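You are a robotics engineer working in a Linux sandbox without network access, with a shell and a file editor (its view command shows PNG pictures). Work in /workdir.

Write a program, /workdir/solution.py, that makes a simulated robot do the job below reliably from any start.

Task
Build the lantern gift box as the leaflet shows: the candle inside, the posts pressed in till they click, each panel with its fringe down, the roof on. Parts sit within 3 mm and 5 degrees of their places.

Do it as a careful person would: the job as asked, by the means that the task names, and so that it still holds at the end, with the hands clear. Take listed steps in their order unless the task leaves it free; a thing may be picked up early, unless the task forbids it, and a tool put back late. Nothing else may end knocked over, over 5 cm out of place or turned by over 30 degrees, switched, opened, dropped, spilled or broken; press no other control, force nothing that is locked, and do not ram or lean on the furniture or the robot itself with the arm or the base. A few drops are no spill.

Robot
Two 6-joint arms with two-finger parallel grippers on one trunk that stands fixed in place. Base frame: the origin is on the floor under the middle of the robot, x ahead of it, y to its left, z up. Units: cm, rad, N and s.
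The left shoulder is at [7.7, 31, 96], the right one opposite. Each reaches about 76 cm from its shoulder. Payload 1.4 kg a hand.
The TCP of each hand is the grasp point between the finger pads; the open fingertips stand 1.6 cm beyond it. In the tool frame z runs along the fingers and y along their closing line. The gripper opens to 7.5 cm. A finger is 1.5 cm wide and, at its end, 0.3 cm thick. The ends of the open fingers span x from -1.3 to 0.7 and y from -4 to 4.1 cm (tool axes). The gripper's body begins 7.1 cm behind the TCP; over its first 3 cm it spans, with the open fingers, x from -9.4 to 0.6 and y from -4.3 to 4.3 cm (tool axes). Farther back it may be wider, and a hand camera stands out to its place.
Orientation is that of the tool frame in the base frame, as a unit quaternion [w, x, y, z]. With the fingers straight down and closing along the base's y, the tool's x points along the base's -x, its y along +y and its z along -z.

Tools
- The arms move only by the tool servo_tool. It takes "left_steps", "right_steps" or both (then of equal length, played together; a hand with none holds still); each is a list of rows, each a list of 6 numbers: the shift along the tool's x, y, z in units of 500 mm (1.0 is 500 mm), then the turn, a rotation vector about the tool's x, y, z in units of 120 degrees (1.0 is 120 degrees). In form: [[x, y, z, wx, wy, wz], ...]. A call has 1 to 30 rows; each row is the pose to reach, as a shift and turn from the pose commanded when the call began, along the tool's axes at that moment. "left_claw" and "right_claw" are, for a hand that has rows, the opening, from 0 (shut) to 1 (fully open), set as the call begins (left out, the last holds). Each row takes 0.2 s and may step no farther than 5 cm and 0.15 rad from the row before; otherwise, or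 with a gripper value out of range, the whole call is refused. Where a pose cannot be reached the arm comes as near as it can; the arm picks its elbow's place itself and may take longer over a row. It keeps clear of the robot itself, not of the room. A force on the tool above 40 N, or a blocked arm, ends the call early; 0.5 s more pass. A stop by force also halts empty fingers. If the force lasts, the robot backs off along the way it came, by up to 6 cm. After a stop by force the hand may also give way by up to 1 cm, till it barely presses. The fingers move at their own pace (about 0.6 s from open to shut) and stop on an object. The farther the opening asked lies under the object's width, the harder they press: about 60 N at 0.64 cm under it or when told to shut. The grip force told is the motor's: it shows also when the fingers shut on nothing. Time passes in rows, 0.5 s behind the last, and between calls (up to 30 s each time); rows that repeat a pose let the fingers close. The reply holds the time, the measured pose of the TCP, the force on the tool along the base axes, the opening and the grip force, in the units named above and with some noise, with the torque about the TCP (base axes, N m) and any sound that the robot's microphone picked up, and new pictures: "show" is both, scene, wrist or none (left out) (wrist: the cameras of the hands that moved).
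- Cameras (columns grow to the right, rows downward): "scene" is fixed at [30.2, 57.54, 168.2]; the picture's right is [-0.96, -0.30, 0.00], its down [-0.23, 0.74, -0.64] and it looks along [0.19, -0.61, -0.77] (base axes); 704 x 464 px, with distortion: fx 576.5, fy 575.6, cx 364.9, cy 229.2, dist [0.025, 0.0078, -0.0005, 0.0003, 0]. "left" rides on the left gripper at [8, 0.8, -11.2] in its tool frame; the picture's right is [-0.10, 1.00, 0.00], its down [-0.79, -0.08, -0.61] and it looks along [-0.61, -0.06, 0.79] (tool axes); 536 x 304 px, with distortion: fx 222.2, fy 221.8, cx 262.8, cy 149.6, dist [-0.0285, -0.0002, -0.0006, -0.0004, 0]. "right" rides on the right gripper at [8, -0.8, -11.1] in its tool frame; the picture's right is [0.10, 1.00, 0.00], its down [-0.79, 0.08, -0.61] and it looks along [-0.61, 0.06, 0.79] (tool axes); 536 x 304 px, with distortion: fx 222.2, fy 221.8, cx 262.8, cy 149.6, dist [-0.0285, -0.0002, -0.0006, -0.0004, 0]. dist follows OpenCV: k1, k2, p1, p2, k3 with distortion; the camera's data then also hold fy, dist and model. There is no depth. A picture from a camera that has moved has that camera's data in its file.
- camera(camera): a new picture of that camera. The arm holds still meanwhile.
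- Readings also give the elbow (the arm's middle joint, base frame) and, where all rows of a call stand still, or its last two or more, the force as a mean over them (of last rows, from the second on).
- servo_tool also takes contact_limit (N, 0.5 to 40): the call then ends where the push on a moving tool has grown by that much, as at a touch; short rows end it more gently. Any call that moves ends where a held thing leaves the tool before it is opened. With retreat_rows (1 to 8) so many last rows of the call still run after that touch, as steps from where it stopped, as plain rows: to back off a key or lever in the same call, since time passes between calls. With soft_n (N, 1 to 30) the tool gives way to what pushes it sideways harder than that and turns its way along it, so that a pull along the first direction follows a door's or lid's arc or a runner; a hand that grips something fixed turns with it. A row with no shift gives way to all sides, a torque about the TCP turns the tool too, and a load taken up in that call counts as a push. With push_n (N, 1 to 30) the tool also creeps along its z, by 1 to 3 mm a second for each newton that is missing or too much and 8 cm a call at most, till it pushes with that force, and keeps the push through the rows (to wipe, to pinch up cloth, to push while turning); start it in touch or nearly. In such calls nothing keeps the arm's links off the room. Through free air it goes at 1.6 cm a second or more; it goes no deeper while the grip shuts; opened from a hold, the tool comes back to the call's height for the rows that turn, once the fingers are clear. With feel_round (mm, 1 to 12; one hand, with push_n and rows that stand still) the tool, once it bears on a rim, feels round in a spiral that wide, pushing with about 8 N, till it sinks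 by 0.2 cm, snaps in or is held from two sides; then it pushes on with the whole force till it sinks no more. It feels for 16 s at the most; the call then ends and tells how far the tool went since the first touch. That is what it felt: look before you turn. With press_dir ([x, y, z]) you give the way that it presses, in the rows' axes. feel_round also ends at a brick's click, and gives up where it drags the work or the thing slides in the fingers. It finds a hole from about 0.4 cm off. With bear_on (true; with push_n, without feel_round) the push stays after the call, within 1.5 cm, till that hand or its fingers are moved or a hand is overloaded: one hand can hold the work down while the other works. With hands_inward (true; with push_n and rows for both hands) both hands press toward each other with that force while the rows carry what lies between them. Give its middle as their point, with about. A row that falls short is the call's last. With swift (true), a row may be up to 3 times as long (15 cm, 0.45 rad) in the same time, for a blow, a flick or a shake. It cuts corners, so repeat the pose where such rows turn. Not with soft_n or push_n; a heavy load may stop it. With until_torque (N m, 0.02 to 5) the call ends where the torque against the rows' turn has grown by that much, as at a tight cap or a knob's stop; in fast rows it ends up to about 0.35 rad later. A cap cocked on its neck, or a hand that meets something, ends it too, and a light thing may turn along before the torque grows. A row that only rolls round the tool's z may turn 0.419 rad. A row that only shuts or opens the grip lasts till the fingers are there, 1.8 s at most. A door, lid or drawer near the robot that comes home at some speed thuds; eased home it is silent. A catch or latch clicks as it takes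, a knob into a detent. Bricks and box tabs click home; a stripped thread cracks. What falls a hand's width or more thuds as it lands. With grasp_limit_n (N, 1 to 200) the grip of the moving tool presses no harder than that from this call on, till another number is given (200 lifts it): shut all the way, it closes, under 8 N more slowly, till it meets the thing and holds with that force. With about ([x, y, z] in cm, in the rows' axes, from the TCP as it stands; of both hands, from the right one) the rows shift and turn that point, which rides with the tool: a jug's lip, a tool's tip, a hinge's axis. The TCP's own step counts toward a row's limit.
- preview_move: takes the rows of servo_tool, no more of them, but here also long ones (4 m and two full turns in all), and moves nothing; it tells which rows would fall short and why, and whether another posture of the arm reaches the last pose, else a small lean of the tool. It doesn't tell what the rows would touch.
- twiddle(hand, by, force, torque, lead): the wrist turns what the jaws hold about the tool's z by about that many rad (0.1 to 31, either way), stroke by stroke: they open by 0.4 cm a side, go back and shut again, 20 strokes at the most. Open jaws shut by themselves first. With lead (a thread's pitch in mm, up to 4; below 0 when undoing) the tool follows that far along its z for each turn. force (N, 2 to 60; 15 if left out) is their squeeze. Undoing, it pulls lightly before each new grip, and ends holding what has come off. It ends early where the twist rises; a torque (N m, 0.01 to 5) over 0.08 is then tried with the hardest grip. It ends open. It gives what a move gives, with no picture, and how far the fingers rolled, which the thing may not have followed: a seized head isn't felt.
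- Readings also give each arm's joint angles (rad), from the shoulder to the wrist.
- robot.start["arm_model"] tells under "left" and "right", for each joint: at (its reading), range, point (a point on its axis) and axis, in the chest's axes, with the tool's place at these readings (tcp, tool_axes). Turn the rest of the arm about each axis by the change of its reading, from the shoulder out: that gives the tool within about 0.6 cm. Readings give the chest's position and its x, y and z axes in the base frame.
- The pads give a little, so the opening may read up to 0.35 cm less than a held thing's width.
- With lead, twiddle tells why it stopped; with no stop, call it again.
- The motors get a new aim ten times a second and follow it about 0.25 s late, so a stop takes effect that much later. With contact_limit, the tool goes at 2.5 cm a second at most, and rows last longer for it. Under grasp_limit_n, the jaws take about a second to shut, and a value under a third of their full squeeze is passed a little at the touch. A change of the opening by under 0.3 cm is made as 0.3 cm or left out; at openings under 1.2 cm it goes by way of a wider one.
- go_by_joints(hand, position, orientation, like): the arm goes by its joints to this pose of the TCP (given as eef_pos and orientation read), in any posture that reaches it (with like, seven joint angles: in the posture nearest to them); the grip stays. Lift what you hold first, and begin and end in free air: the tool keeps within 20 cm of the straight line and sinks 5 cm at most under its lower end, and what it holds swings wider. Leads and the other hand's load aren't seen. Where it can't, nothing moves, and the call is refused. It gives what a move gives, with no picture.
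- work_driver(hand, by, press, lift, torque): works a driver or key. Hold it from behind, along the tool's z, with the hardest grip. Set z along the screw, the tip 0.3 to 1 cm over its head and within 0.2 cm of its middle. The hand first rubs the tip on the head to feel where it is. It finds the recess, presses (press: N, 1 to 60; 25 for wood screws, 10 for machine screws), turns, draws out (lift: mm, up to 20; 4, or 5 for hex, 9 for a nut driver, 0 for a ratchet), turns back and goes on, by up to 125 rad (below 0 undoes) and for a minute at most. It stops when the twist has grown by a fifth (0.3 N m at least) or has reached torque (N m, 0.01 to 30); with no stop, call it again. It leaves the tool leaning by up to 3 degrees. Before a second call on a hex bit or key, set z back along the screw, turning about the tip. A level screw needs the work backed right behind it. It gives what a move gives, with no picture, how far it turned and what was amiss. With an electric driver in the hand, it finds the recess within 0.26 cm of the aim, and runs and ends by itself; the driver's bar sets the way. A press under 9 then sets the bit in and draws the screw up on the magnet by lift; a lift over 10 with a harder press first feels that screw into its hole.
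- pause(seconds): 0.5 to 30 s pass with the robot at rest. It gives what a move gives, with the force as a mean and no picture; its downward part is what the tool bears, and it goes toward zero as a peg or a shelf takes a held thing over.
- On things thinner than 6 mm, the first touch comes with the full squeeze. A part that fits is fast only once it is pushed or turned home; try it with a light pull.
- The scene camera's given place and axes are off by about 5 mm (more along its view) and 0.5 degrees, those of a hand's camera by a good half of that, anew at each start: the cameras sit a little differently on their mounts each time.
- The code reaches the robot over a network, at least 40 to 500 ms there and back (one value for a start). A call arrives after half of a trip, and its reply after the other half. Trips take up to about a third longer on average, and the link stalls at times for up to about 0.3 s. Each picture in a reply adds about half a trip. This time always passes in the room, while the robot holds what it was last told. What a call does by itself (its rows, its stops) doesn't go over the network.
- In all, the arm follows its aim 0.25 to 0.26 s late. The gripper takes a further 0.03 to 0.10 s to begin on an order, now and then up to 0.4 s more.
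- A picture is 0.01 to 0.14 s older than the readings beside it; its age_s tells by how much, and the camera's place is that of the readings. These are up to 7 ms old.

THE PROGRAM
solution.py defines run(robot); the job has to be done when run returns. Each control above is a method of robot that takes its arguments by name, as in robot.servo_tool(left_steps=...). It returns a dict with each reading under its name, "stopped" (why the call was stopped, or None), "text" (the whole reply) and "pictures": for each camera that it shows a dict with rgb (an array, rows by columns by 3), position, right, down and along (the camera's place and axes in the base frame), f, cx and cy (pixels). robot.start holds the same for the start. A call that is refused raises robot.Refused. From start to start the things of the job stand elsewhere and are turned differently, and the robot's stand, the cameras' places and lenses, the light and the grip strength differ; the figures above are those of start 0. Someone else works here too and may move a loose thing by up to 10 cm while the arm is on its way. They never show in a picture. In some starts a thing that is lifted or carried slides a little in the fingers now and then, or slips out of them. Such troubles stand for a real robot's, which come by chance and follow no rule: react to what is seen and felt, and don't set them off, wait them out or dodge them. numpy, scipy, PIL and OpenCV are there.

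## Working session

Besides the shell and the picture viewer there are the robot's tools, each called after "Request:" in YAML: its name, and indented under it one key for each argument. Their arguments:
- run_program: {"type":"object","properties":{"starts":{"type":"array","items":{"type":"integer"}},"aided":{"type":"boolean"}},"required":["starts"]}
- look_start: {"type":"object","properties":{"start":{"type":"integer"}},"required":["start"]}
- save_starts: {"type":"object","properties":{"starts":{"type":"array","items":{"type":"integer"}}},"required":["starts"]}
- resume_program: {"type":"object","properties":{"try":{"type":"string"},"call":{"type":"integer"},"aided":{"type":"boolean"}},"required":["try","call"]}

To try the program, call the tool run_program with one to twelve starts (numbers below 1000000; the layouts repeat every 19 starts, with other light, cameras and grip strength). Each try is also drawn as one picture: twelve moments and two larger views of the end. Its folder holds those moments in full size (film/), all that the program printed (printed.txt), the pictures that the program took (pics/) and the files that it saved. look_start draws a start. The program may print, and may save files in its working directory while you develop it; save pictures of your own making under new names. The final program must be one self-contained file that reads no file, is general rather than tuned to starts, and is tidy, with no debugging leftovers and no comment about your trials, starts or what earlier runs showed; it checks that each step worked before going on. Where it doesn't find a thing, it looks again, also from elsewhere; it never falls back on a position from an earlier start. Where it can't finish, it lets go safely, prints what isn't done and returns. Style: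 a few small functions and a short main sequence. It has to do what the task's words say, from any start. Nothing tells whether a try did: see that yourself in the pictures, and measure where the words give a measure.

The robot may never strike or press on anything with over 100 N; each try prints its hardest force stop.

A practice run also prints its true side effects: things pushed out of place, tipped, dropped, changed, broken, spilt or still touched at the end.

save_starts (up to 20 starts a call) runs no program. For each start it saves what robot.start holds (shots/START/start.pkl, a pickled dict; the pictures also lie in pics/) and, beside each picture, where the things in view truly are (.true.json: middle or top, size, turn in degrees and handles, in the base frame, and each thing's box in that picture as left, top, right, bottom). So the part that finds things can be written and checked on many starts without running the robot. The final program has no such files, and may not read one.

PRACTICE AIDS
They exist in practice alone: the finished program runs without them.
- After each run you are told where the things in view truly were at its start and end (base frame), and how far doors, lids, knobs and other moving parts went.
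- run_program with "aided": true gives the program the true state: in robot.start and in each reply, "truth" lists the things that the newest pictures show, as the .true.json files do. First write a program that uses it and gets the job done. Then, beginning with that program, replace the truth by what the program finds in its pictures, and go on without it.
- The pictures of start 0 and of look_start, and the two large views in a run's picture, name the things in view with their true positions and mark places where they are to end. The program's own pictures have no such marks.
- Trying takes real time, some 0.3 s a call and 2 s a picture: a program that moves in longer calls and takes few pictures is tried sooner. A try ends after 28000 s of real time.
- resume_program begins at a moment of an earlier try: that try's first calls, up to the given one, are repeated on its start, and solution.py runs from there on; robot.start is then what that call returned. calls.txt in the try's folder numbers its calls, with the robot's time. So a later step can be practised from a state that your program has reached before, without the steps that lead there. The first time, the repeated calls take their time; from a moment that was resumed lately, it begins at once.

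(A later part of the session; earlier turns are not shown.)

```bash
cd /workdir && cat src/7_job.py
```

```text
# ---------------------------------------------------------------- taking and putting

GRIPPED = np.array([.07, .015, .07, .004, .015, .01])
AIMS = np.c_[[0, 0, .15, -.15, 0, 0, .28, -.28], [0, 0, 0, 0, .12, -.12, .05, -.05], [0] * 8]


def take(bench, move):
    """Closes the fingers on a part. Returns how far the part was off the planned grasp."""
    arm, part, grasp = move.arm, move.part, move.grasp
    way, root, planned = WAYS[part.kind], part.root(), part.pose()
    arm.move = move

    def above():
        if root.lost or norm(part.pose()[:3, 3] - planned[:3, 3]) > 4:
            raise Trouble(f'the {root.kind} has moved')
        return raised(part.pose() @ grasp, way.approach)

    arm.grip(way.opening)
    bench.travel(arm, above())
    bench.look(arm)
    bench.align(arm, above, way.tolerance)
    if not root.seen:
        root.lost = True
    arm.line(raised(above(), -way.approach - (part is bench.base)))
    bench.look(arm)
    if part is bench.base:
        arm.line(arm.pose())
    if root.lost or norm((inv(arm.pose()) @ part.pose() @ grasp)[:2, 3]) > 3 * way.tolerance:
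        part.bad_grasps.append(grasp)
        raise Trouble(f'the {part.kind} is not between the fingers')
    arm.grip(0, way.squeeze)
    off = twist(inv(arm.pose()) @ part.pose() @ grasp)
    say('  took', part.kind, arm.opening, off * [1, 1, 1, 57, 57, 57])  #D
    if abs(arm.opening - way.width) > min(.35, .6 * way.width):
        part.bad_grasps.append(grasp)
        raise Trouble(f'the fingers missed the {part.kind}')
    return pose(off[:3] * (1, 0, 1), off[3:] * Y)


def lift(bench, move):
    """Takes a part up, and looks how it hangs in the fingers."""
    arm, part, off = move.arm, move.part, take(bench, move)
    part.put(arm, off @ inv(move.grasp), free(0, 0))
    part.loosen(WAYS[part.kind].give * GRIPPED, arm.plumb())
    arm.load = part
    arm.line(raised(part.pose() @ move.grasp, 2.5), step=1)
    bench.look(arm)


def withdraw(arm):
    """Opens the fingers and rises clear of the part."""
    way, arm.load = WAYS[arm.move.part.kind], None
    arm.grip(way.opening)
    arm.line(raised(arm.pose(), way.approach + 1))


def put_down(bench, arm, place):
    """Stands the load on the table."""
    part, tool = arm.load, place @ inv(arm.held())
    bench.travel(arm, raised(tool, 2.5))
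    arm.settle(raised(tool, 1.2), .4)
    arm.line(raised(tool, -.8))
    T = part.pose()
    part.put(None, pose((*T[:2, 3], TABLE), yaw(T) * Z), flat(.4, .04))
    withdraw(arm)
    bench.look(arm)


def carry(bench, move):
    if not move.arm.load:
        lift(bench, move)
    put_down(bench, move.arm, move.seat)


def drag(bench, move):
    """Slides a holder over the table by one of the parts that stand in it."""
    arm, handle, holder = move.arm, move.part, move.part.parent
    shift = (move.seat - handle.pose())[:3, 3]
    take(bench, move)
    start, home = arm.pose(), holder.pose()
    arm.line(pose(shift * (1 + 1.2 / norm(shift))) @ arm.aim(), step=1)
    arm.line(arm.pose())
    T = arm.pose() @ inv(start) @ home
    holder.put(None, pose((*T[:2, 3], TABLE), yaw(T) * Z), flat(.7, .07))
    handle.loosen((.2 * (holder is bench.rack), 0, 0, 0, 0, 0))
    withdraw(arm)
    bench.look(arm)
    holder.drawn = holder.drawn + (holder.pose() - home)[:3, 3]


def set_in(bench, arm, holder, seat):
    """Sets the load into a seat in a holder's frame, and tells if it went in. Each miss corrects the next aim."""
    part, way, start = arm.load, WAYS[arm.load.kind], holder.pose()
    if holder is not bench.base:
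        way = way._replace(sinks=1.5, entered=.4, presses=())

    def tool(height):
        if holder.lost or norm((holder.pose() - start)[:3, 3]) > 2.5:
            raise Trouble(f'the {holder.kind} has moved')
        return holder.pose() @ seat @ pose(aim - drift + height * Z) @ inv(arm.held())

    def offset():
        return (moved(inv(holder.pose() @ seat) @ part.pose(), part.foot) - part.foot).mean(0)

    def entered():
        return offset()[2] < way.sinks - way.entered

    rel = lambda: twist(inv(holder.pose() @ seat) @ part.pose()) * [1, 1, 1, 57, 57, 57]  #D
    aim = drift = 0 * Z
    if leeway(arm.solve(tool(way.sinks + .6))) < 0:
        return False
    part.holes.append((holder, seat))
    bench.travel(arm, tool(way.sinks + 2.5))
    bench.look(arm)
    for aim in moved(pose(turn=yaw(arm.move.grasp) * Z), AIMS):
        bench.align(arm, lambda: tool(way.sinks + .6), .12)
        arm.snapped = False
        say('  hover', rel(), 'aim', aim[:2], 'drift', drift[:2])  #D
        arm.line(tool(way.sinks - 2 * way.entered), step=.4)
        say('  down', rel())  #D
        miss = (offset() - aim).clip(-.25, .25) * (1, 1, 0)
        if way.presses and not entered() and abs(miss).max() < .25:
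            arm.feel()
            say('  felt', rel(), arm.snapped)  #D
        elif entered():
            arm.line(tool(0 if way.presses else -.6), contact_limit=10)
        for force in way.presses:
            if entered() and not arm.snapped:
                arm.press(force)
                say('  press', force, rel(), arm.snapped)  #D
        if arm.snapped:
            holder.local = pose((part.pose() - holder.pose() @ seat)[:3, 3] * (1, 1, 0)) @ holder.local
        holder.loosen(flat(.15, .01))
        part.loosen(way.give * GRIPPED, arm.plumb())
        bench.look(arm)
        say('  end', rel())  #D
        if arm.snapped if way.presses else abs(offset()).max() < .45:
            leave(bench, arm, holder, seat)
            return True
        print(f'The {part.kind} missed its seat.')
        arm.line(raised(arm.pose(), max(0, way.sinks + 1.2 - offset()[2])))
        if holder is bench.base:
            bench.witness(arm)
            if norm((arm.held() @ arm.move.grasp)[:3, 3] * (2, 1, 1)) > 2:
                break
        drift = drift + .6 * miss
    return False


def leave(bench, arm, holder, seat):
    """Lets go of a seated part and checks that it stays."""
    part = arm.load
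    part.put(holder, seat, free(.08, .01))
    withdraw(arm)
    bench.look(arm)
    say('  left at', bench.state.x[part.slot] * [1, 1, 1, 57, 57, 57], part.match)  #D
    if part.match is not None and part.match < .4:
        part.lose()
        raise Trouble(f'the {part.kind} did not stay in its place')


def put_aside(bench, arm):
    place = vacant_places(bench, arm.load, (36, .8 * arm.foot[1, 3]))[0]
    put_down(bench, arm, place @ pose(turn=yaw(arm.load.pose()) * Z))


def put_back(bench, arm):
    """A post or panel goes back into its holder, or else stays in the hand. All else goes onto the table."""
    if arm.load in bench.loose:
        put_aside(bench, arm)
    else:
        set_in(bench, arm, *arm.load.holes[0])


def install(bench, move):
    if not move.arm.load:
        lift(bench, move)
    if not set_in(bench, move.arm, bench.base, move.seat):
        put_back(bench, move.arm)
        raise Trouble(f'the {move.part.kind} does not go in')


def back_off(bench):
    """Takes the hands up and out of the way, and notes what has left them."""
    for arm in bench.arms:
        if arm.load and arm.opening < .4 * WAYS[arm.load.kind].width:
            arm.load.lose()
            arm.load = None
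        if arm in bench.busy:
            if not arm.load:
                arm.grip(min(arm.opening + 1.5, 7.5))
            arm.follow(climb(arm, arm.pose(), min(arm.pose()[2, 3] + 9, 100)))
            bench.look(arm)


def persist(bench, step):
    """Does a step, and after a trouble looks again and tries anew."""
    for attempts_left in (3, 2, 1, 0):
        try:
            return step()
        except Trouble as trouble:
            say('TROUBLE', trouble)  #D
            print(f'Trouble: {trouble}.')
            back_off(bench)
            if not attempts_left:
                raise


# ---------------------------------------------------------------- the job

def advance(bench, source):
    """Makes the next move for a source, or carries on with the one that is begun. Returns the part that it took."""
    for thing in [bench.base, source] + source.parts:
        bench.locate(thing.root())
    begun = [arm.move for arm in bench.arms if arm.load]
    move = begun[0] if begun else choose(bench, source)
    tell_plan(move)  #D
    move.action(bench, move)
    return move.part


def finish(bench, source):
    """Brings the base to its work place, or installs the parts of another source."""
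    for _ in range(len(source.parts) + 5):
        if persist(bench, lambda: advance(bench, source)) in source.parts and not bench.left(source):
            return
    raise Trouble(f'the {source.kind} does not get within reach')


def build(bench):
    bench.rest()
    bench.look()
    for arm in bench.arms:
        bench.survey(arm, LOOKOUTS[:3])
    for thing in bench.loose:
        bench.locate(thing)
    for kind in ('base', *ORDER):
        finish(bench, getattr(bench, kind))


def run(robot):
    bench = Bench(robot)
    try:
        build(bench)
        print('The lantern is built.')
    except (Trouble, robot.Refused) as trouble:
        missing = [part.kind for kind in ORDER for part in bench.left(getattr(bench, kind))]
        print(f'Stopped: {trouble}. Not done: {", ".join(missing)}.')
    for arm, let_go in product(bench.arms, (put_back, put_aside)):
        with suppress(Trouble, robot.Refused):
            persist(bench, lambda: arm.load and let_go(bench, arm))
    with suppress(Trouble, robot.Refused):
        bench.rest()
    bench.look()  #D
```

```bash
cd /workdir && cat src/5_bench.py src/6_plan.py
```

```text
# ---------------------------------------------------------------- the workbench: looking and moving about

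UPRIGHT = free(.04, .006)
SLIDE = np.array([.2, .04, .8, .01, .08, .02])
HAND_CAMERA = box(6, 5, -15, -9, HAND, at=(8.5, 0))
CELLS = grid(np.arange(30, 72, 11), np.arange(-50, 56, 11)) + TABLE * Z
LOOKOUTS = [(30, 30, -.3), (32, 16, -.9), (36, 12, .1), (30, 38, .3), (22, 24, -.2), (38, 28, -.6), (24, 8, -.6)]
Fit = namedtuple('Fit', 'score share local x P')


class Bench:
    """Both arms and all things on the table."""

    def __init__(self, robot):
        self.robot, self.state = robot, Filter()
        self.arms = [Arm(robot, self.state, side) for side in ('left', 'right')]
        self.camera = Thing(self.state, 'camera', None, camera_pose(robot.start['pictures']['scene']), free(.5, .009))
        self.base, self.stand, self.rack, self.roof, self.candle = self.loose = [
            Thing(self.state, kind) for kind in ('base', 'stand', 'rack', 'roof', 'candle')]
        self.posts = [Thing(self.state, 'post', self.stand, pose((x, y, 2.2)), UPRIGHT) for x, y in CORNERS * 2.8]
        self.panels = [Thing(self.state, 'panel', self.rack, pose((0, y, .8)), UPRIGHT) for y in (-5.55, -1.85, 1.85, 5.55)]
        self.stand.parts, self.rack.parts = self.posts, self.panels
        self.all, self.busy = self.loose + self.posts + self.panels, set(self.arms)

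    def things(self):
        return [thing for thing in self.all if not thing.root().lost]

    def group(self, root):
        return [thing for thing in self.all if thing.root() is root]

    def contents(self, holder):
        """What stands in a holder, from front to back."""
        return sorted(self.group(holder)[1:], key=lambda part: part.pose()[0, 3])

    def left(self, source):
        return [part for part in source.parts if self.base not in (part, part.parent)]

    def nearest(self, thing):
        return min(self.arms, key=lambda arm: norm((thing.pose() - arm.foot)[:2, 3]))

    def trial(self, view, root, spread, T=None, handicap=0):
        """What a fit would give if the thing had moved so much, or stood at T."""
        x, P, local, lost = self.state.x.copy(), self.state.P.copy(), root.local, root.lost
        if T is None:
            root.loosen(spread, root.parent and root.parent.plumb())
        else:
            root.put(None, T, spread)
        hits = fit(view, self.group(root), self.things())
        share = np.mean(hits) if len(hits) >= 15 else None
        result = Fit(share - handicap * (1 + 80 / len(hits)) if share else 0, share, root.local, self.state.x, self.state.P)
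        self.state.x, self.state.P, root.local, root.lost = x, P, local, lost
        return result

    def elsewhere(self, view, root):
        """Trials in the holes that the thing was over, and at the free places where the picture looks like it."""
        bodies = [(thing.solids, np.eye(4) if thing is root else thing.local) for thing in self.group(root)]
        taken = [thing.pose()[:3, 3] for thing in self.things() if thing.parent is None and thing is not root]
        cells = CELLS if root.local is None else CELLS[norm((CELLS - root.pose()[:3, 3])[:, :2], axis=1) < 25]
        heading = 0 if root.local is None else yaw(root.pose())
        places = [] if root in self.posts + self.panels else search(view, bodies, cells, heading, PERIOD[root.kind], taken)
        return ([self.trial(view, root, flat(.15, .02), holder.pose() @ local, handicap=.1) for holder, local in root.holes]
                + [self.trial(view, root, flat(1, .1), T, handicap=.16) for score, T in places if score > .3])

    def follow(self, view, root):
        """Fits a thing and all that rides on it to the view, first as if it had kept still."""
        trials, bare = [], 1
        if not root.lost:
            spread = SLIDE if root.parent else np.array(flat(.6, .06))
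            trials, bare = [self.trial(view, root, .03 * spread)], view.bare(self.group(root))
            if trials[0].share is None:
                return
            if trials[0].share < (.88 if root.parent else .75):
                trials.append(self.trial(view, root, spread, handicap=.05))
        if not root.parent and bare > .12 and all(trial.score < .6 for trial in trials):
            trials += self.elsewhere(view, root)
        if root.parent: say('    trials', np.array([t.share for t in trials]))  #D
        best = max(trials, key=lambda trial: trial.score, default=None)
        if best and best.score > .4:
            root.lost, (_, root.seen, root.local, self.state.x, self.state.P) = False, best
        elif not root.parent and bare > .5:
            root.lost = True

    def look(self, arm=None):
        """Takes a picture and corrects all that it shows."""
        if arm:
            arm.call([[0] * 6], show='wrist')
        picture = arm.reply['pictures'][arm.side] if arm else self.robot.camera(camera='scene')['pictures']['scene']
        blinds = [(hand_solids(each.opening, .4), each.pose()) for each in self.arms]
        view = View(picture, arm.camera if arm else self.camera, blinds)
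        for root in sorted((thing for thing in self.all if thing.root() is thing), key=lambda thing: thing.lost):
            root.seen = None
            self.follow(view, root)
        return view

    def survey(self, arm, lookouts):
        side = np.sign(arm.foot[1, 3])
        for x, y, heading in lookouts:
            self.travel(arm, pose((x, side * y, 98)) @ pointing(side * heading, .35))
            self.look(arm)

    def locate(self, thing):
        """Looks for a lost thing from everywhere."""
        if thing.lost:
            self.rest()
            self.look()
        for arm, lookout in product(self.arms, LOOKOUTS):
            if thing.lost:
                self.survey(arm, [lookout])
        if thing.lost:
            raise Trouble(f'the {thing.kind} is nowhere to be seen')

    def obstacles(self, ignore):
        return [thing for thing in self.things() if thing not in ignore and thing.root().parent is None]

    def room(self, points, ignore=()):
        """How far these points are from all things on the table."""
        local = [(moved(inv(thing.pose()), points), thing.solids) for thing in self.obstacles(ignore)]
        return min((distance(at[norm(at, axis=1) < 16], solids) for at, solids in local), default=9)

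    def hand_room(self, T, opening, ignore):
        """How far a hand at T is from all things on the table."""
        edges = [moved(inv(T) @ thing.pose(), thing.outline[:, :3]) for thing in self.obstacles(ignore)]
        inward = distance(np.vstack(edges), hand_solids(opening, 0) + [HAND_CAMERA]) if edges else 9
        return min(inward, self.room(moved(T, hand_points(opening)), ignore))

    def move(self, arm, goal):
        """Goes up, across and down to the goal, no higher than it takes to clear everything."""
        start, points, routes = arm.aim(), hand_points(arm.opening), []
        sag = np.clip((start - arm.pose())[2, 3], 0, 3)
        if arm.load:
            points = np.vstack([points, moved(arm.held(), arm.load.outline[::2, :3])])
        for level in max(start[2, 3], goal[2, 3]) + np.arange(0, 22, 2):
            up, down = climb(arm, start, level), climb(arm, goal, level)[::-1]
            sweep = [moved(arm.pose(q), points) - sag * Z for q in [up[-1]] + between(up[-1], down[0], 3)]
            gap = min(min(self.room(at), at[:, 2].min() - TABLE + 1) for at in sweep)
            routes.append((gap, up[2::2] + [up[-1], down[0]] + down[1:]))
            if gap > 3:
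                break
        self.busy.add(arm)
        stopped = arm.follow(max(routes, key=lambda route: route[0])[1])
        if stopped:
            raise Trouble(stopped)

    def rest(self, but=None):
        """Parks the arms at the sides."""
        for arm in self.arms:
            if arm in self.busy and arm is not but:
                outward = pose(turn=.95 * np.sign(arm.foot[1, 3]) * Z)
                self.move(arm, arm.foot @ outward @ pose((27, 0, 4)) @ pointing(0, .35))
                self.busy.remove(arm)

    def travel(self, arm, goal):
        self.rest(but=arm)
        self.move(arm, goal)

    def witness(self, arm):
        """Looks with the other hand's camera how a load has slid in the fingers. Only a clear view is believed."""
        other, T, views = self.arms[arm is self.arms[0]], arm.load.pose(), []
        for turn, away in product(np.arange(-.9, 1, .3), (22, 28, 34)):
            heading = np.arctan2(*(T - other.foot)[1::-1, 3]) + turn
            ahead = pose(turn=heading * Z)[:3, 0]
            goal = pose(T[:3, 3] - away * ahead + 13 * Z) @ pointing(heading, .6)
            if leeway(other.solve(goal)) > .1 and goal[0, 3] > 22 and norm((goal - arm.foot)[:2, 3]) > 33:
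                views.append((abs(ahead @ arm.pose()[:3, 1]) - .02 * away - .2 * abs(turn), goal))
        if views:
            other.grip(7.5)
            self.move(other, max(views, key=lambda view: view[0])[1])
            before = self.state.x.copy(), self.state.P.copy()
            for doubt in (.1, 1, 1, 1):
                arm.load.loosen(doubt * (SLIDE + (.6, 0, 0, 0, 0, 0)), arm.plumb())
                self.look(other)
                if (arm.load.seen or 0) > .8:
                    return
            self.state.x, self.state.P = before

    def align(self, arm, goal, within):
        """Settles at a goal that depends on what is seen, till what is seen agrees."""
        for _ in range(4):
            arm.settle(goal(), within)
            self.look(arm)
            if arm.miss(goal()) < within:
                break


def climb(arm, T, level):
    """Motor angles that take the tool straight up to a level, leaning where it would else not reach."""
    path, foot = [arm.solve(T)], arm.held()[:3, 3]
    while T[2, 3] < level - .5:
        T = raised(T, 1.5)
        for _ in range(12):
            if leeway(arm.solve(T)) > .04:
                break
            pivot = pose(moved(T, foot))
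            outward = np.cross(pivot[:3, 3] - arm.foot[:3, 3], Z)
            T = pivot @ pose(turn=.04 * outward / norm(outward)) @ inv(pivot) @ T
        else:
            break
        path.append(arm.solve(T))
    return path


@lru_cache
def hand_points(opening):
    return np.vstack([solid.outline[::4, :3] for solid in hand_solids(opening, 0) + [HAND_CAMERA]])


# ---------------------------------------------------------------- choosing how to take and where to put

ORDER = ('candle', 'stand', 'rack', 'roof')
SEATS = {'candle': [pose(FLOOR * Z)], 'roof': [pose((DECK + POST - RIM) * Z)],
         'stand': [pose((x, y, DECK)) for x, y in CORNERS * SOCKET], 'rack': [turn @ pose((0, SOCKET, DECK)) for turn in turns(4)]}
EASY = .5
Plan = namedtuple('Plan', 'cost arm part grasp seat action', defaults=[None] * 5)


def grasps(kind):
    """Tool poses in the part's frame, with their lean."""
    way = WAYS[kind]
    for turn, lean in product(turns(way.headings), np.radians(range(5, 62, 5))):
        if kind == 'base':
            for side in (4.25, -4.25):
                yield lean, turn @ pose((0, side, way.grip)) @ pointing(0, lean) @ pose((-.5 * np.sin(lean), 0, -1.6))
        else:
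            yield lean, turn @ pose(way.grip * Z) @ pointing(0, lean)


def strain(arm, T, rise):
    """How awkward it is to work between this pose and so much above it."""
    postures = [arm.solve(T), arm.solve(raised(T, rise))]
    spare = min(map(leeway, postures))
    if spare < .03:
        return np.inf
    return 2 * max(0, .15 - spare) + max(0, .95 - min(q[2] for q in postures)) + .05 * abs(postures[0][5])


def plan(bench, parts, seats, rise, force=0):
    """The easiest way to take one of the parts to one of the seats, which are poses in the room."""
    way, options, best = WAYS[parts[0].kind], [], Plan(np.inf)
    for arm, (lean, grasp) in product(bench.arms, grasps(parts[0].kind)):
        takes = [strain(arm, part.pose() @ grasp, way.approach) + .15 * sum(norm(grasp - bad) < .3 for bad in part.bad_grasps)
                 for part in parts]
        for seat in seats if min(takes) < np.inf else ():
            cost = abs(lean - way.lean) + strain(arm, seat @ grasp, rise)
            options += [Plan(cost + extra, arm, part, grasp, seat) for part, extra in zip(parts, takes)]
    for option in sorted(options, key=lambda option: option.cost):
        if option.cost >= best.cost:
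            break
        if leeway(pressing(option.arm.solve(option.seat @ option.grasp), inv(option.grasp)[:3, 3], force)) < .03:
            continue
        gap = min(bench.hand_room(T @ option.grasp, way.opening, [option.part]) for T in (option.part.pose(), option.seat))
        cost = option.cost + .3 * max(0, 1.2 - gap)
        if gap > .1 and cost < best.cost:
            best = option._replace(cost=cost)
    if not best.arm:
        raise Trouble(f'the {parts[0].kind} is out of reach')
    return best


def next_seat(bench, source):
    """The next free seat for a source's parts, in the base's frame. Posts go into the far sockets first."""
    taken = [part.local[:3, 3] for part in bench.contents(bench.base)]
    seats = [seat for seat in SEATS[source.kind] if all(norm(seat[:3, 3] - at) > 1 for at in taken)]
    far = max(seats, key=lambda seat: norm((bench.base.pose() @ seat - bench.nearest(source).foot)[:2, 3]))
    return far if source is bench.stand else seats[0]


def next_move(bench, source, place=None):
    """The move that takes a source to a place, or else the next one that its parts need.

    A holder is dragged by its front part, which then stays in it till last, to push it back by.
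    """
    stored, way = bench.contents(source), WAYS[source.parts[0].kind]
    strays = [part for part in source.parts if not part.parent]
    if len(stored) == 1 and not strays and norm(source.drawn) > 3.5:
        place = pose(source.drawn * (2 / norm(source.drawn) - 1)) @ source.pose()
    if place is not None and stored:
        move = plan(bench, stored[:1], [place @ stored[0].local], way.approach)
        return move._replace(cost=move.cost - .25, action=drag)
    if place is not None:
        move = plan(bench, [source], [place @ turn for turn in turns(way.symmetry)], 2.5)
        return move._replace(cost=move.cost - .6, action=carry)
    seats = [bench.base.pose() @ next_seat(bench, source) @ turn for turn in turns(way.symmetry)]
    parts = strays or stored[int(source.drawn.any()):] or stored
    move = plan(bench, parts, seats, way.sinks + 1.5, max(way.presses, default=0))
    return move._replace(seat=inv(bench.base.pose()) @ move.seat, action=install)


def vacant_places(bench, thing, near):
    """Places on the table with room around them, the nearest first."""
    group, places = bench.group(thing), []
    spots = grid(np.arange(33, 43, 1.5), np.arange(-39, 40, 1.5)) + TABLE * Z
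    rooms = np.array([bench.room(thing.outline[::3, :3] + spot, group) for spot in spots])
    for i in np.argsort(norm(spots[:, :2] - near, axis=1) + 6 * np.maximum(0, 3.5 - rooms)):
        if rooms[i] > 1 and all(norm(spots[i] - place[:3, 3]) > 5 for place in places):
            places.append(pose(spots[i]))
    return places


def detours(bench, source):
    """Where a source may be put to make the work easier, with what that counts. A panel only pulls across its slot."""
    T = source.pose()
    if source is bench.base:
        yield from ((0, place) for place in vacant_places(bench, source, (36, 0))[:7])
        return
    yield 0, None
    if source in source.parts:
        yield from ((.1, place) for place in vacant_places(bench, source, (36, bench.nearest(source).foot[1, 3] * .8))[:5])
    elif len(bench.contents(source)) > 1 and all(part.parent for part in source.parts):
        directions = ([-T[:3, 1] * np.sign(T[0, 1])] if source is bench.rack
                      else [pose(turn=angle * Z)[:3, 0] for angle in np.radians([215, 145, 180, 260, 100])])
        for length, direction in product((4, 7, 10, 14), directions):
            sweep = np.vstack([moved(pose(share * length * direction) @ T, source.outline[::3, :3]) for share in (.5, 1.1)])
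            if sweep[:, 0].min() > TABLE_EDGE and bench.room(sweep, bench.group(source)) > 1.5:
                yield .03 + .008 * length, pose(length * direction) @ T


def model_of(bench):
    return deepcopy(bench, {id(bench.robot): None})


def pretend(model, kind, place):
    """Makes a source's next move on a model. Returns its cost."""
    source = getattr(model, kind)
    move = next_move(model, source, place)
    change = move.seat @ inv(move.part.pose())
    if move.action is install:
        move.part.parent, move.part.local = model.base, move.seat
    else:
        source.local, source.drawn = change @ source.local, source.drawn + change[:3, 3]
    return move.cost


def rehearse(model, kind, place, limit):
    """Plays a source's moves through on a model. Returns the cost of the hardest one, and the model."""
    worst = 0
    while worst < limit and (place is not None or model.left(getattr(model, kind))):
        worst, place = max(worst, pretend(model, kind, place)), None
    for later in ORDER if kind == 'base' else ():
        if worst < limit:
            cost, _, model = easiest(model, later, limit)
            worst = max(worst, cost)
    return worst, model


def easiest(bench, kind, limit=np.inf):
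    """The first detour that makes the work easy, or else the best one: its cost, its place and the model after it."""
    best = None
    for extra, place in detours(bench, getattr(bench, kind)):
        with suppress(Trouble):
            cost, model = rehearse(model_of(bench), kind, place, limit - extra)
            if cost + extra < limit:
                best, limit = (cost + extra, place, model), cost + extra - .04
        if limit < EASY:
            break
    if not best:
        raise Trouble(f'the {kind} is out of reach')
    return best


def choose(bench, source):
    """The next move with a source, or else one that takes another thing out of its way."""
    with suppress(Trouble):
        return next_move(bench, source, easiest(bench, source.kind)[1])
    others = [thing for thing in bench.loose if thing is not source and bench.left(thing)]
    for other in sorted(others, key=lambda thing: norm((thing.pose() - source.pose())[:3, 3])):
        for _, place in list(detours(bench, other))[1:]:
            with suppress(Trouble):
                model = model_of(bench)
                pretend(model, other.kind, place)
                easiest(model, source.kind)
                return next_move(bench, other, place)
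    raise Trouble(f'the {source.kind} is out of reach')
```

```bash
cd /workdir && cat src/1_geometry.py src/2_filter.py
```

```text
"""Builds the lantern gift box: candle, four posts, four panels, roof.

The base is first brought to where both arms reach it well. Every part is then carried upright, as it
stands on the table or in its holder, so that the panels keep their fringes down. A "source" is a thing
that supplies parts: the stand, the rack, the candle or the roof.

One Kalman filter holds the places of all things and the errors of both arms and all cameras.
It is fed with the edges of known shapes in the pictures. Units: cm, rad, N.
"""
from collections import namedtuple
from contextlib import suppress
from copy import deepcopy
from functools import lru_cache
from itertools import product

import cv2
import numpy as np
from numpy.linalg import inv, norm
from scipy.spatial import ConvexHull
from scipy.spatial.transform import Rotation

X, Y, Z = np.eye(3)
QUARTER = np.pi / 2
TABLE, TABLE_EDGE = 74.0, 25.0


class Trouble(Exception):
    """A step did not work."""


# ---------------------------------------------------------------- frames

def pose(shift=(0, 0, 0), turn=(0, 0, 0)):
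    T = np.eye(4)
    T[:3, :3] = cv2.Rodrigues(np.array(turn, float))[0]
    T[:3, 3] = shift
    return T


def twist(T):
    return np.r_[T[:3, 3], Rotation.from_matrix(T[:3, :3]).as_rotvec()]


def moved(T, points):
    return points @ T[:3, :3].T + T[:3, 3]


def adjoint(T):
    R = T[:3, :3]
    return np.block([[R, np.cross(T[:3, 3], R.T).T], [0 * R, R]])


def yaw(T):
    return np.arctan2(T[1, 0], T[0, 0])


def raised(T, height):
    return pose(height * Z) @ T


def turns(count, whole=2 * np.pi):
    return [pose(turn=whole * k / count * Z) for k in range(count)]


def grid(xs, ys):
    return np.array([(x, y, 0) for x in xs for y in ys])


# ---------------------------------------------------------------- shapes

BLUE, RED, MAROON, DARK, WOOD, GOLD, CREAM, BROWN, WAX, IVORY, HAND = range(11)
TINT = np.array([[.50, .62, .76], [.62, .11, .15], [.26, .04, .07], [.09, .06, .07], [.66, .56, .42],
                 [.62, .48, .17], [.53, .45, .33], [.31, .20, .12], [.68, .67, .62], [.72, .66, .53], [0, 0, 0]])
LATITUDE = np.array([.08, .6, .6, .5, .14, .4, .2, .2, .1, .2, 1])
CORNERS = np.array([(1, 1), (-1, 1), (-1, -1), (1, -1)])


class Solid:
    """The convex body between two rings of corners, with points along its edges."""

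    def __init__(self, lower, upper, top, side=None):
        self.corners = np.vstack([lower, upper])
        self.planes = np.unique(ConvexHull(self.corners).equations.round(6), axis=0)
        self.colours = np.where(self.planes[:, 2] > .5, top, top if side is None else side)
        starts = np.vstack([lower, upper, lower])
        spans = np.vstack([np.roll(lower, 1, 0), np.roll(upper, 1, 0), upper]) - starts
        self.outline = np.array([[*(start + span * (i + 1) / (n + 1)), *span / norm(span)]
                                 for start, span in zip(starts, spans)
                                 for n in [int(norm(span) / .33) + (.25 < norm(span) < .33) * 2] for i in range(n)])


def distance(points, solids):
    """How far the nearest of the points is from the solids."""
    return min(np.c_[points @ solid.planes[:, :3].T + solid.planes[:, 3], points - solid.corners.max(0),
                     solid.corners.min(0) - points].max(1).min(initial=9) for solid in solids)


def ring(wide, deep, z, at=(0, 0)):
    return np.c_[CORNERS * (wide, deep) / 2 + at, [z] * 4]


def circle(radius, z):
    angles = np.arange(16) * np.pi / 8
    return np.c_[radius * np.cos(angles), radius * np.sin(angles), [z] * 16]


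def box(wide, deep, low, high, *colours, at=(0, 0)):
    return Solid(ring(wide, deep, low, at), ring(wide, deep, high, at), *colours)


def taper(low_width, low, high_width, high, colour):
    return Solid(ring(low_width, low_width, low), ring(high_width, high_width, high), colour)


def turned(colour, *profile):
    """A round body with these pairs of radius and height."""
    return [Solid(circle(*lower), circle(*upper), colour) for lower, upper in zip(profile, profile[1:])]


DECK, FLOOR, SOCKET, POST, TENON, PANEL, RIM = 2.4, 1.6, 4.6, 10.0, 1.4, 9.7, .8
WALLS = [((4.1, 12.56), (s * 4.23, 0)) for s in (1, -1)] + [((12.56, 4.1), (0, s * 4.23)) for s in (1, -1)]
SLOPES = [((7, .96), (5, 1.5)), ((5, 1.5), (3, 2.45)), ((3, 2.45), (1.3, 3.95))]
SHAPES = {
    'base': [box(13.58, 13.58, .32, .98, DARK), box(4.4, 4.4, .98, FLOOR, GOLD),
             *[box(*size, .98, DECK, RED, MAROON, at=at) for size, at in WALLS],
             *[box(1.22, 1.22, 2.3, DECK + .005, DARK, at=at) for at in CORNERS * SOCKET]],
    'stand': [box(10, 10, 0, 2.2, WOOD)],
    'rack': [box(10, 13.9, 0, 2.4, BROWN)],
    'candle': turned(WAX, (1.66, 0), (2.05, .4), (2.05, 3.7)) + turned(GOLD, (.3, 3.4), (.5, 4.3), (.1, 5.6)),
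    'post': [box(1.8, 1.8, 0, POST - .15, DARK), box(1.07, 1.07, .15 - TENON, 0, WOOD)],
    'panel': [box(8.1, .3, 0, PANEL, IVORY, CREAM)],
    'roof': [box(12.4, 12.4, 0, RIM, DARK), box(14, 14, RIM, .96, RED),
             *[taper(2 * a, low, 2 * b, high, RED) for (a, low), (b, high) in SLOPES],
             *[Solid(*[ring(.22, .22, z + .07, corner * (a - .1)) for a, z in slope], GOLD)
               for corner, slope in product(CORNERS, SLOPES)],
             *turned(GOLD, (.9, 4.2), (.6, 4.95), (1.05, 5), (1.05, 6.5), (.4, 7))],
}
PERIOD = {'base': QUARTER, 'stand': QUARTER, 'rack': np.pi, 'candle': .3, 'post': QUARTER, 'panel': np.pi, 'roof': QUARTER}

# How a part is handled: the height, headings and lean of its grip; its symmetry; the fingers' opening, closed width and
# force; how much it may shift in them; the height to come from; the aim needed; how deep it sinks into its seat, from
# what depth on it has entered; and the forces that press it home.
Way = namedtuple('Way', 'grip headings lean symmetry opening width squeeze give approach tolerance sinks entered presses')
WAYS = {
    'base': Way(FLOOR, 4, .17, 4, 6, 4.1, 200, 1, 2.4, .4, 0, 0, ()),
    'candle': Way(3.1, 12, .17, 12, 6.5, 4, 25, 1, 5, .25, DECK - FLOOR, .3, ()),
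    'post': Way(4.8, 4, .26, 4, 3.8, 1.72, 200, 1, 7.7, .25, TENON, .3, (12, 20, 28, 36)),
    'panel': Way(PANEL - 1.5, 2, .17, 2, 2, .21, 200, .3, 4, .2, POST, .8, ()),
    'roof': Way(5.8, 12, .17, 4, 4.5, 2.05, 200, 1, 4, .2, RIM, .3, ()),
}


# ---------------------------------------------------------------- the filter and what it tracks

class Filter:
    """The errors of all frames, with their covariance."""

    def __init__(self):
        self.x, self.P = np.zeros(0), np.zeros((0, 0))

    def add(self, spread):
        first = len(self.x)
        self.x, self.P = np.pad(self.x, (0, len(spread))), np.pad(self.P, (0, len(spread)))
        self.P[first:, first:] = np.diag(np.square(spread))
        return slice(first, len(self.x))

    def fade(self, slot, keep, spread):
        self.x[slot] *= keep
        self.P[slot] *= keep
        self.P[:, slot] *= keep
        self.P[slot, slot] += (1 - keep ** 2) * np.diag(np.square(spread))


class Thing:
    """A frame that stands in the room or rides on another one."""

    def __init__(self, state, kind, parent=None, local=None, spread=(0,) * 6):
        self.state, self.kind, self.parent, self.local = state, kind, parent, local
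        self.slot = state.add(spread)
        self.solids = SHAPES.get(kind, [])
        self.outline = np.vstack([np.zeros((0, 6))] + [solid.outline for solid in self.solids])
        self.foot = np.array([corner for solid in self.solids[:1] for corner in solid.corners[:len(solid.corners) // 2]])
        self.match = self.seen = None
        self.parts, self.bad_grasps, self.drawn = [self], [], 0 * Z
        self.holes = [(parent, local)] if parent else []
        self.lost = local is None

    def pose(self):
        error = self.state.x[self.slot]
        T = self.local @ pose(error[:3], error[3:])
        return self.parent.pose() @ T if self.parent else T

    def jacobian(self):
        J = self.parent.jacobian() if self.parent else np.zeros((6, len(self.state.x)))
        J[:, self.slot] = adjoint(self.pose())
        return J

    def put(self, parent, local, spread):
        self.parent, self.local, self.lost = parent, local, False
        self.state.fade(self.slot, 0, spread)

    def lose(self):
        self.put(None, self.pose(), free(0, 0))
        self.lost = True

    def loosen(self, spread, about=None):
        """Admits that the thing may have moved, along its own axes or those of the given frame."""
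        A = np.eye(6) if about is None else adjoint(inv(self.pose()) @ about)
        self.state.P[self.slot, self.slot] += A * np.square(spread) @ A.T

    def root(self):
        return self.parent.root() if isinstance(self.parent, Thing) else self


def flat(shift, turn):
    """The spread of something that stays on its support."""
    return (shift, shift, 0, 0, 0, turn)


def free(shift, turn):
    return (shift,) * 3 + (turn,) * 3
```

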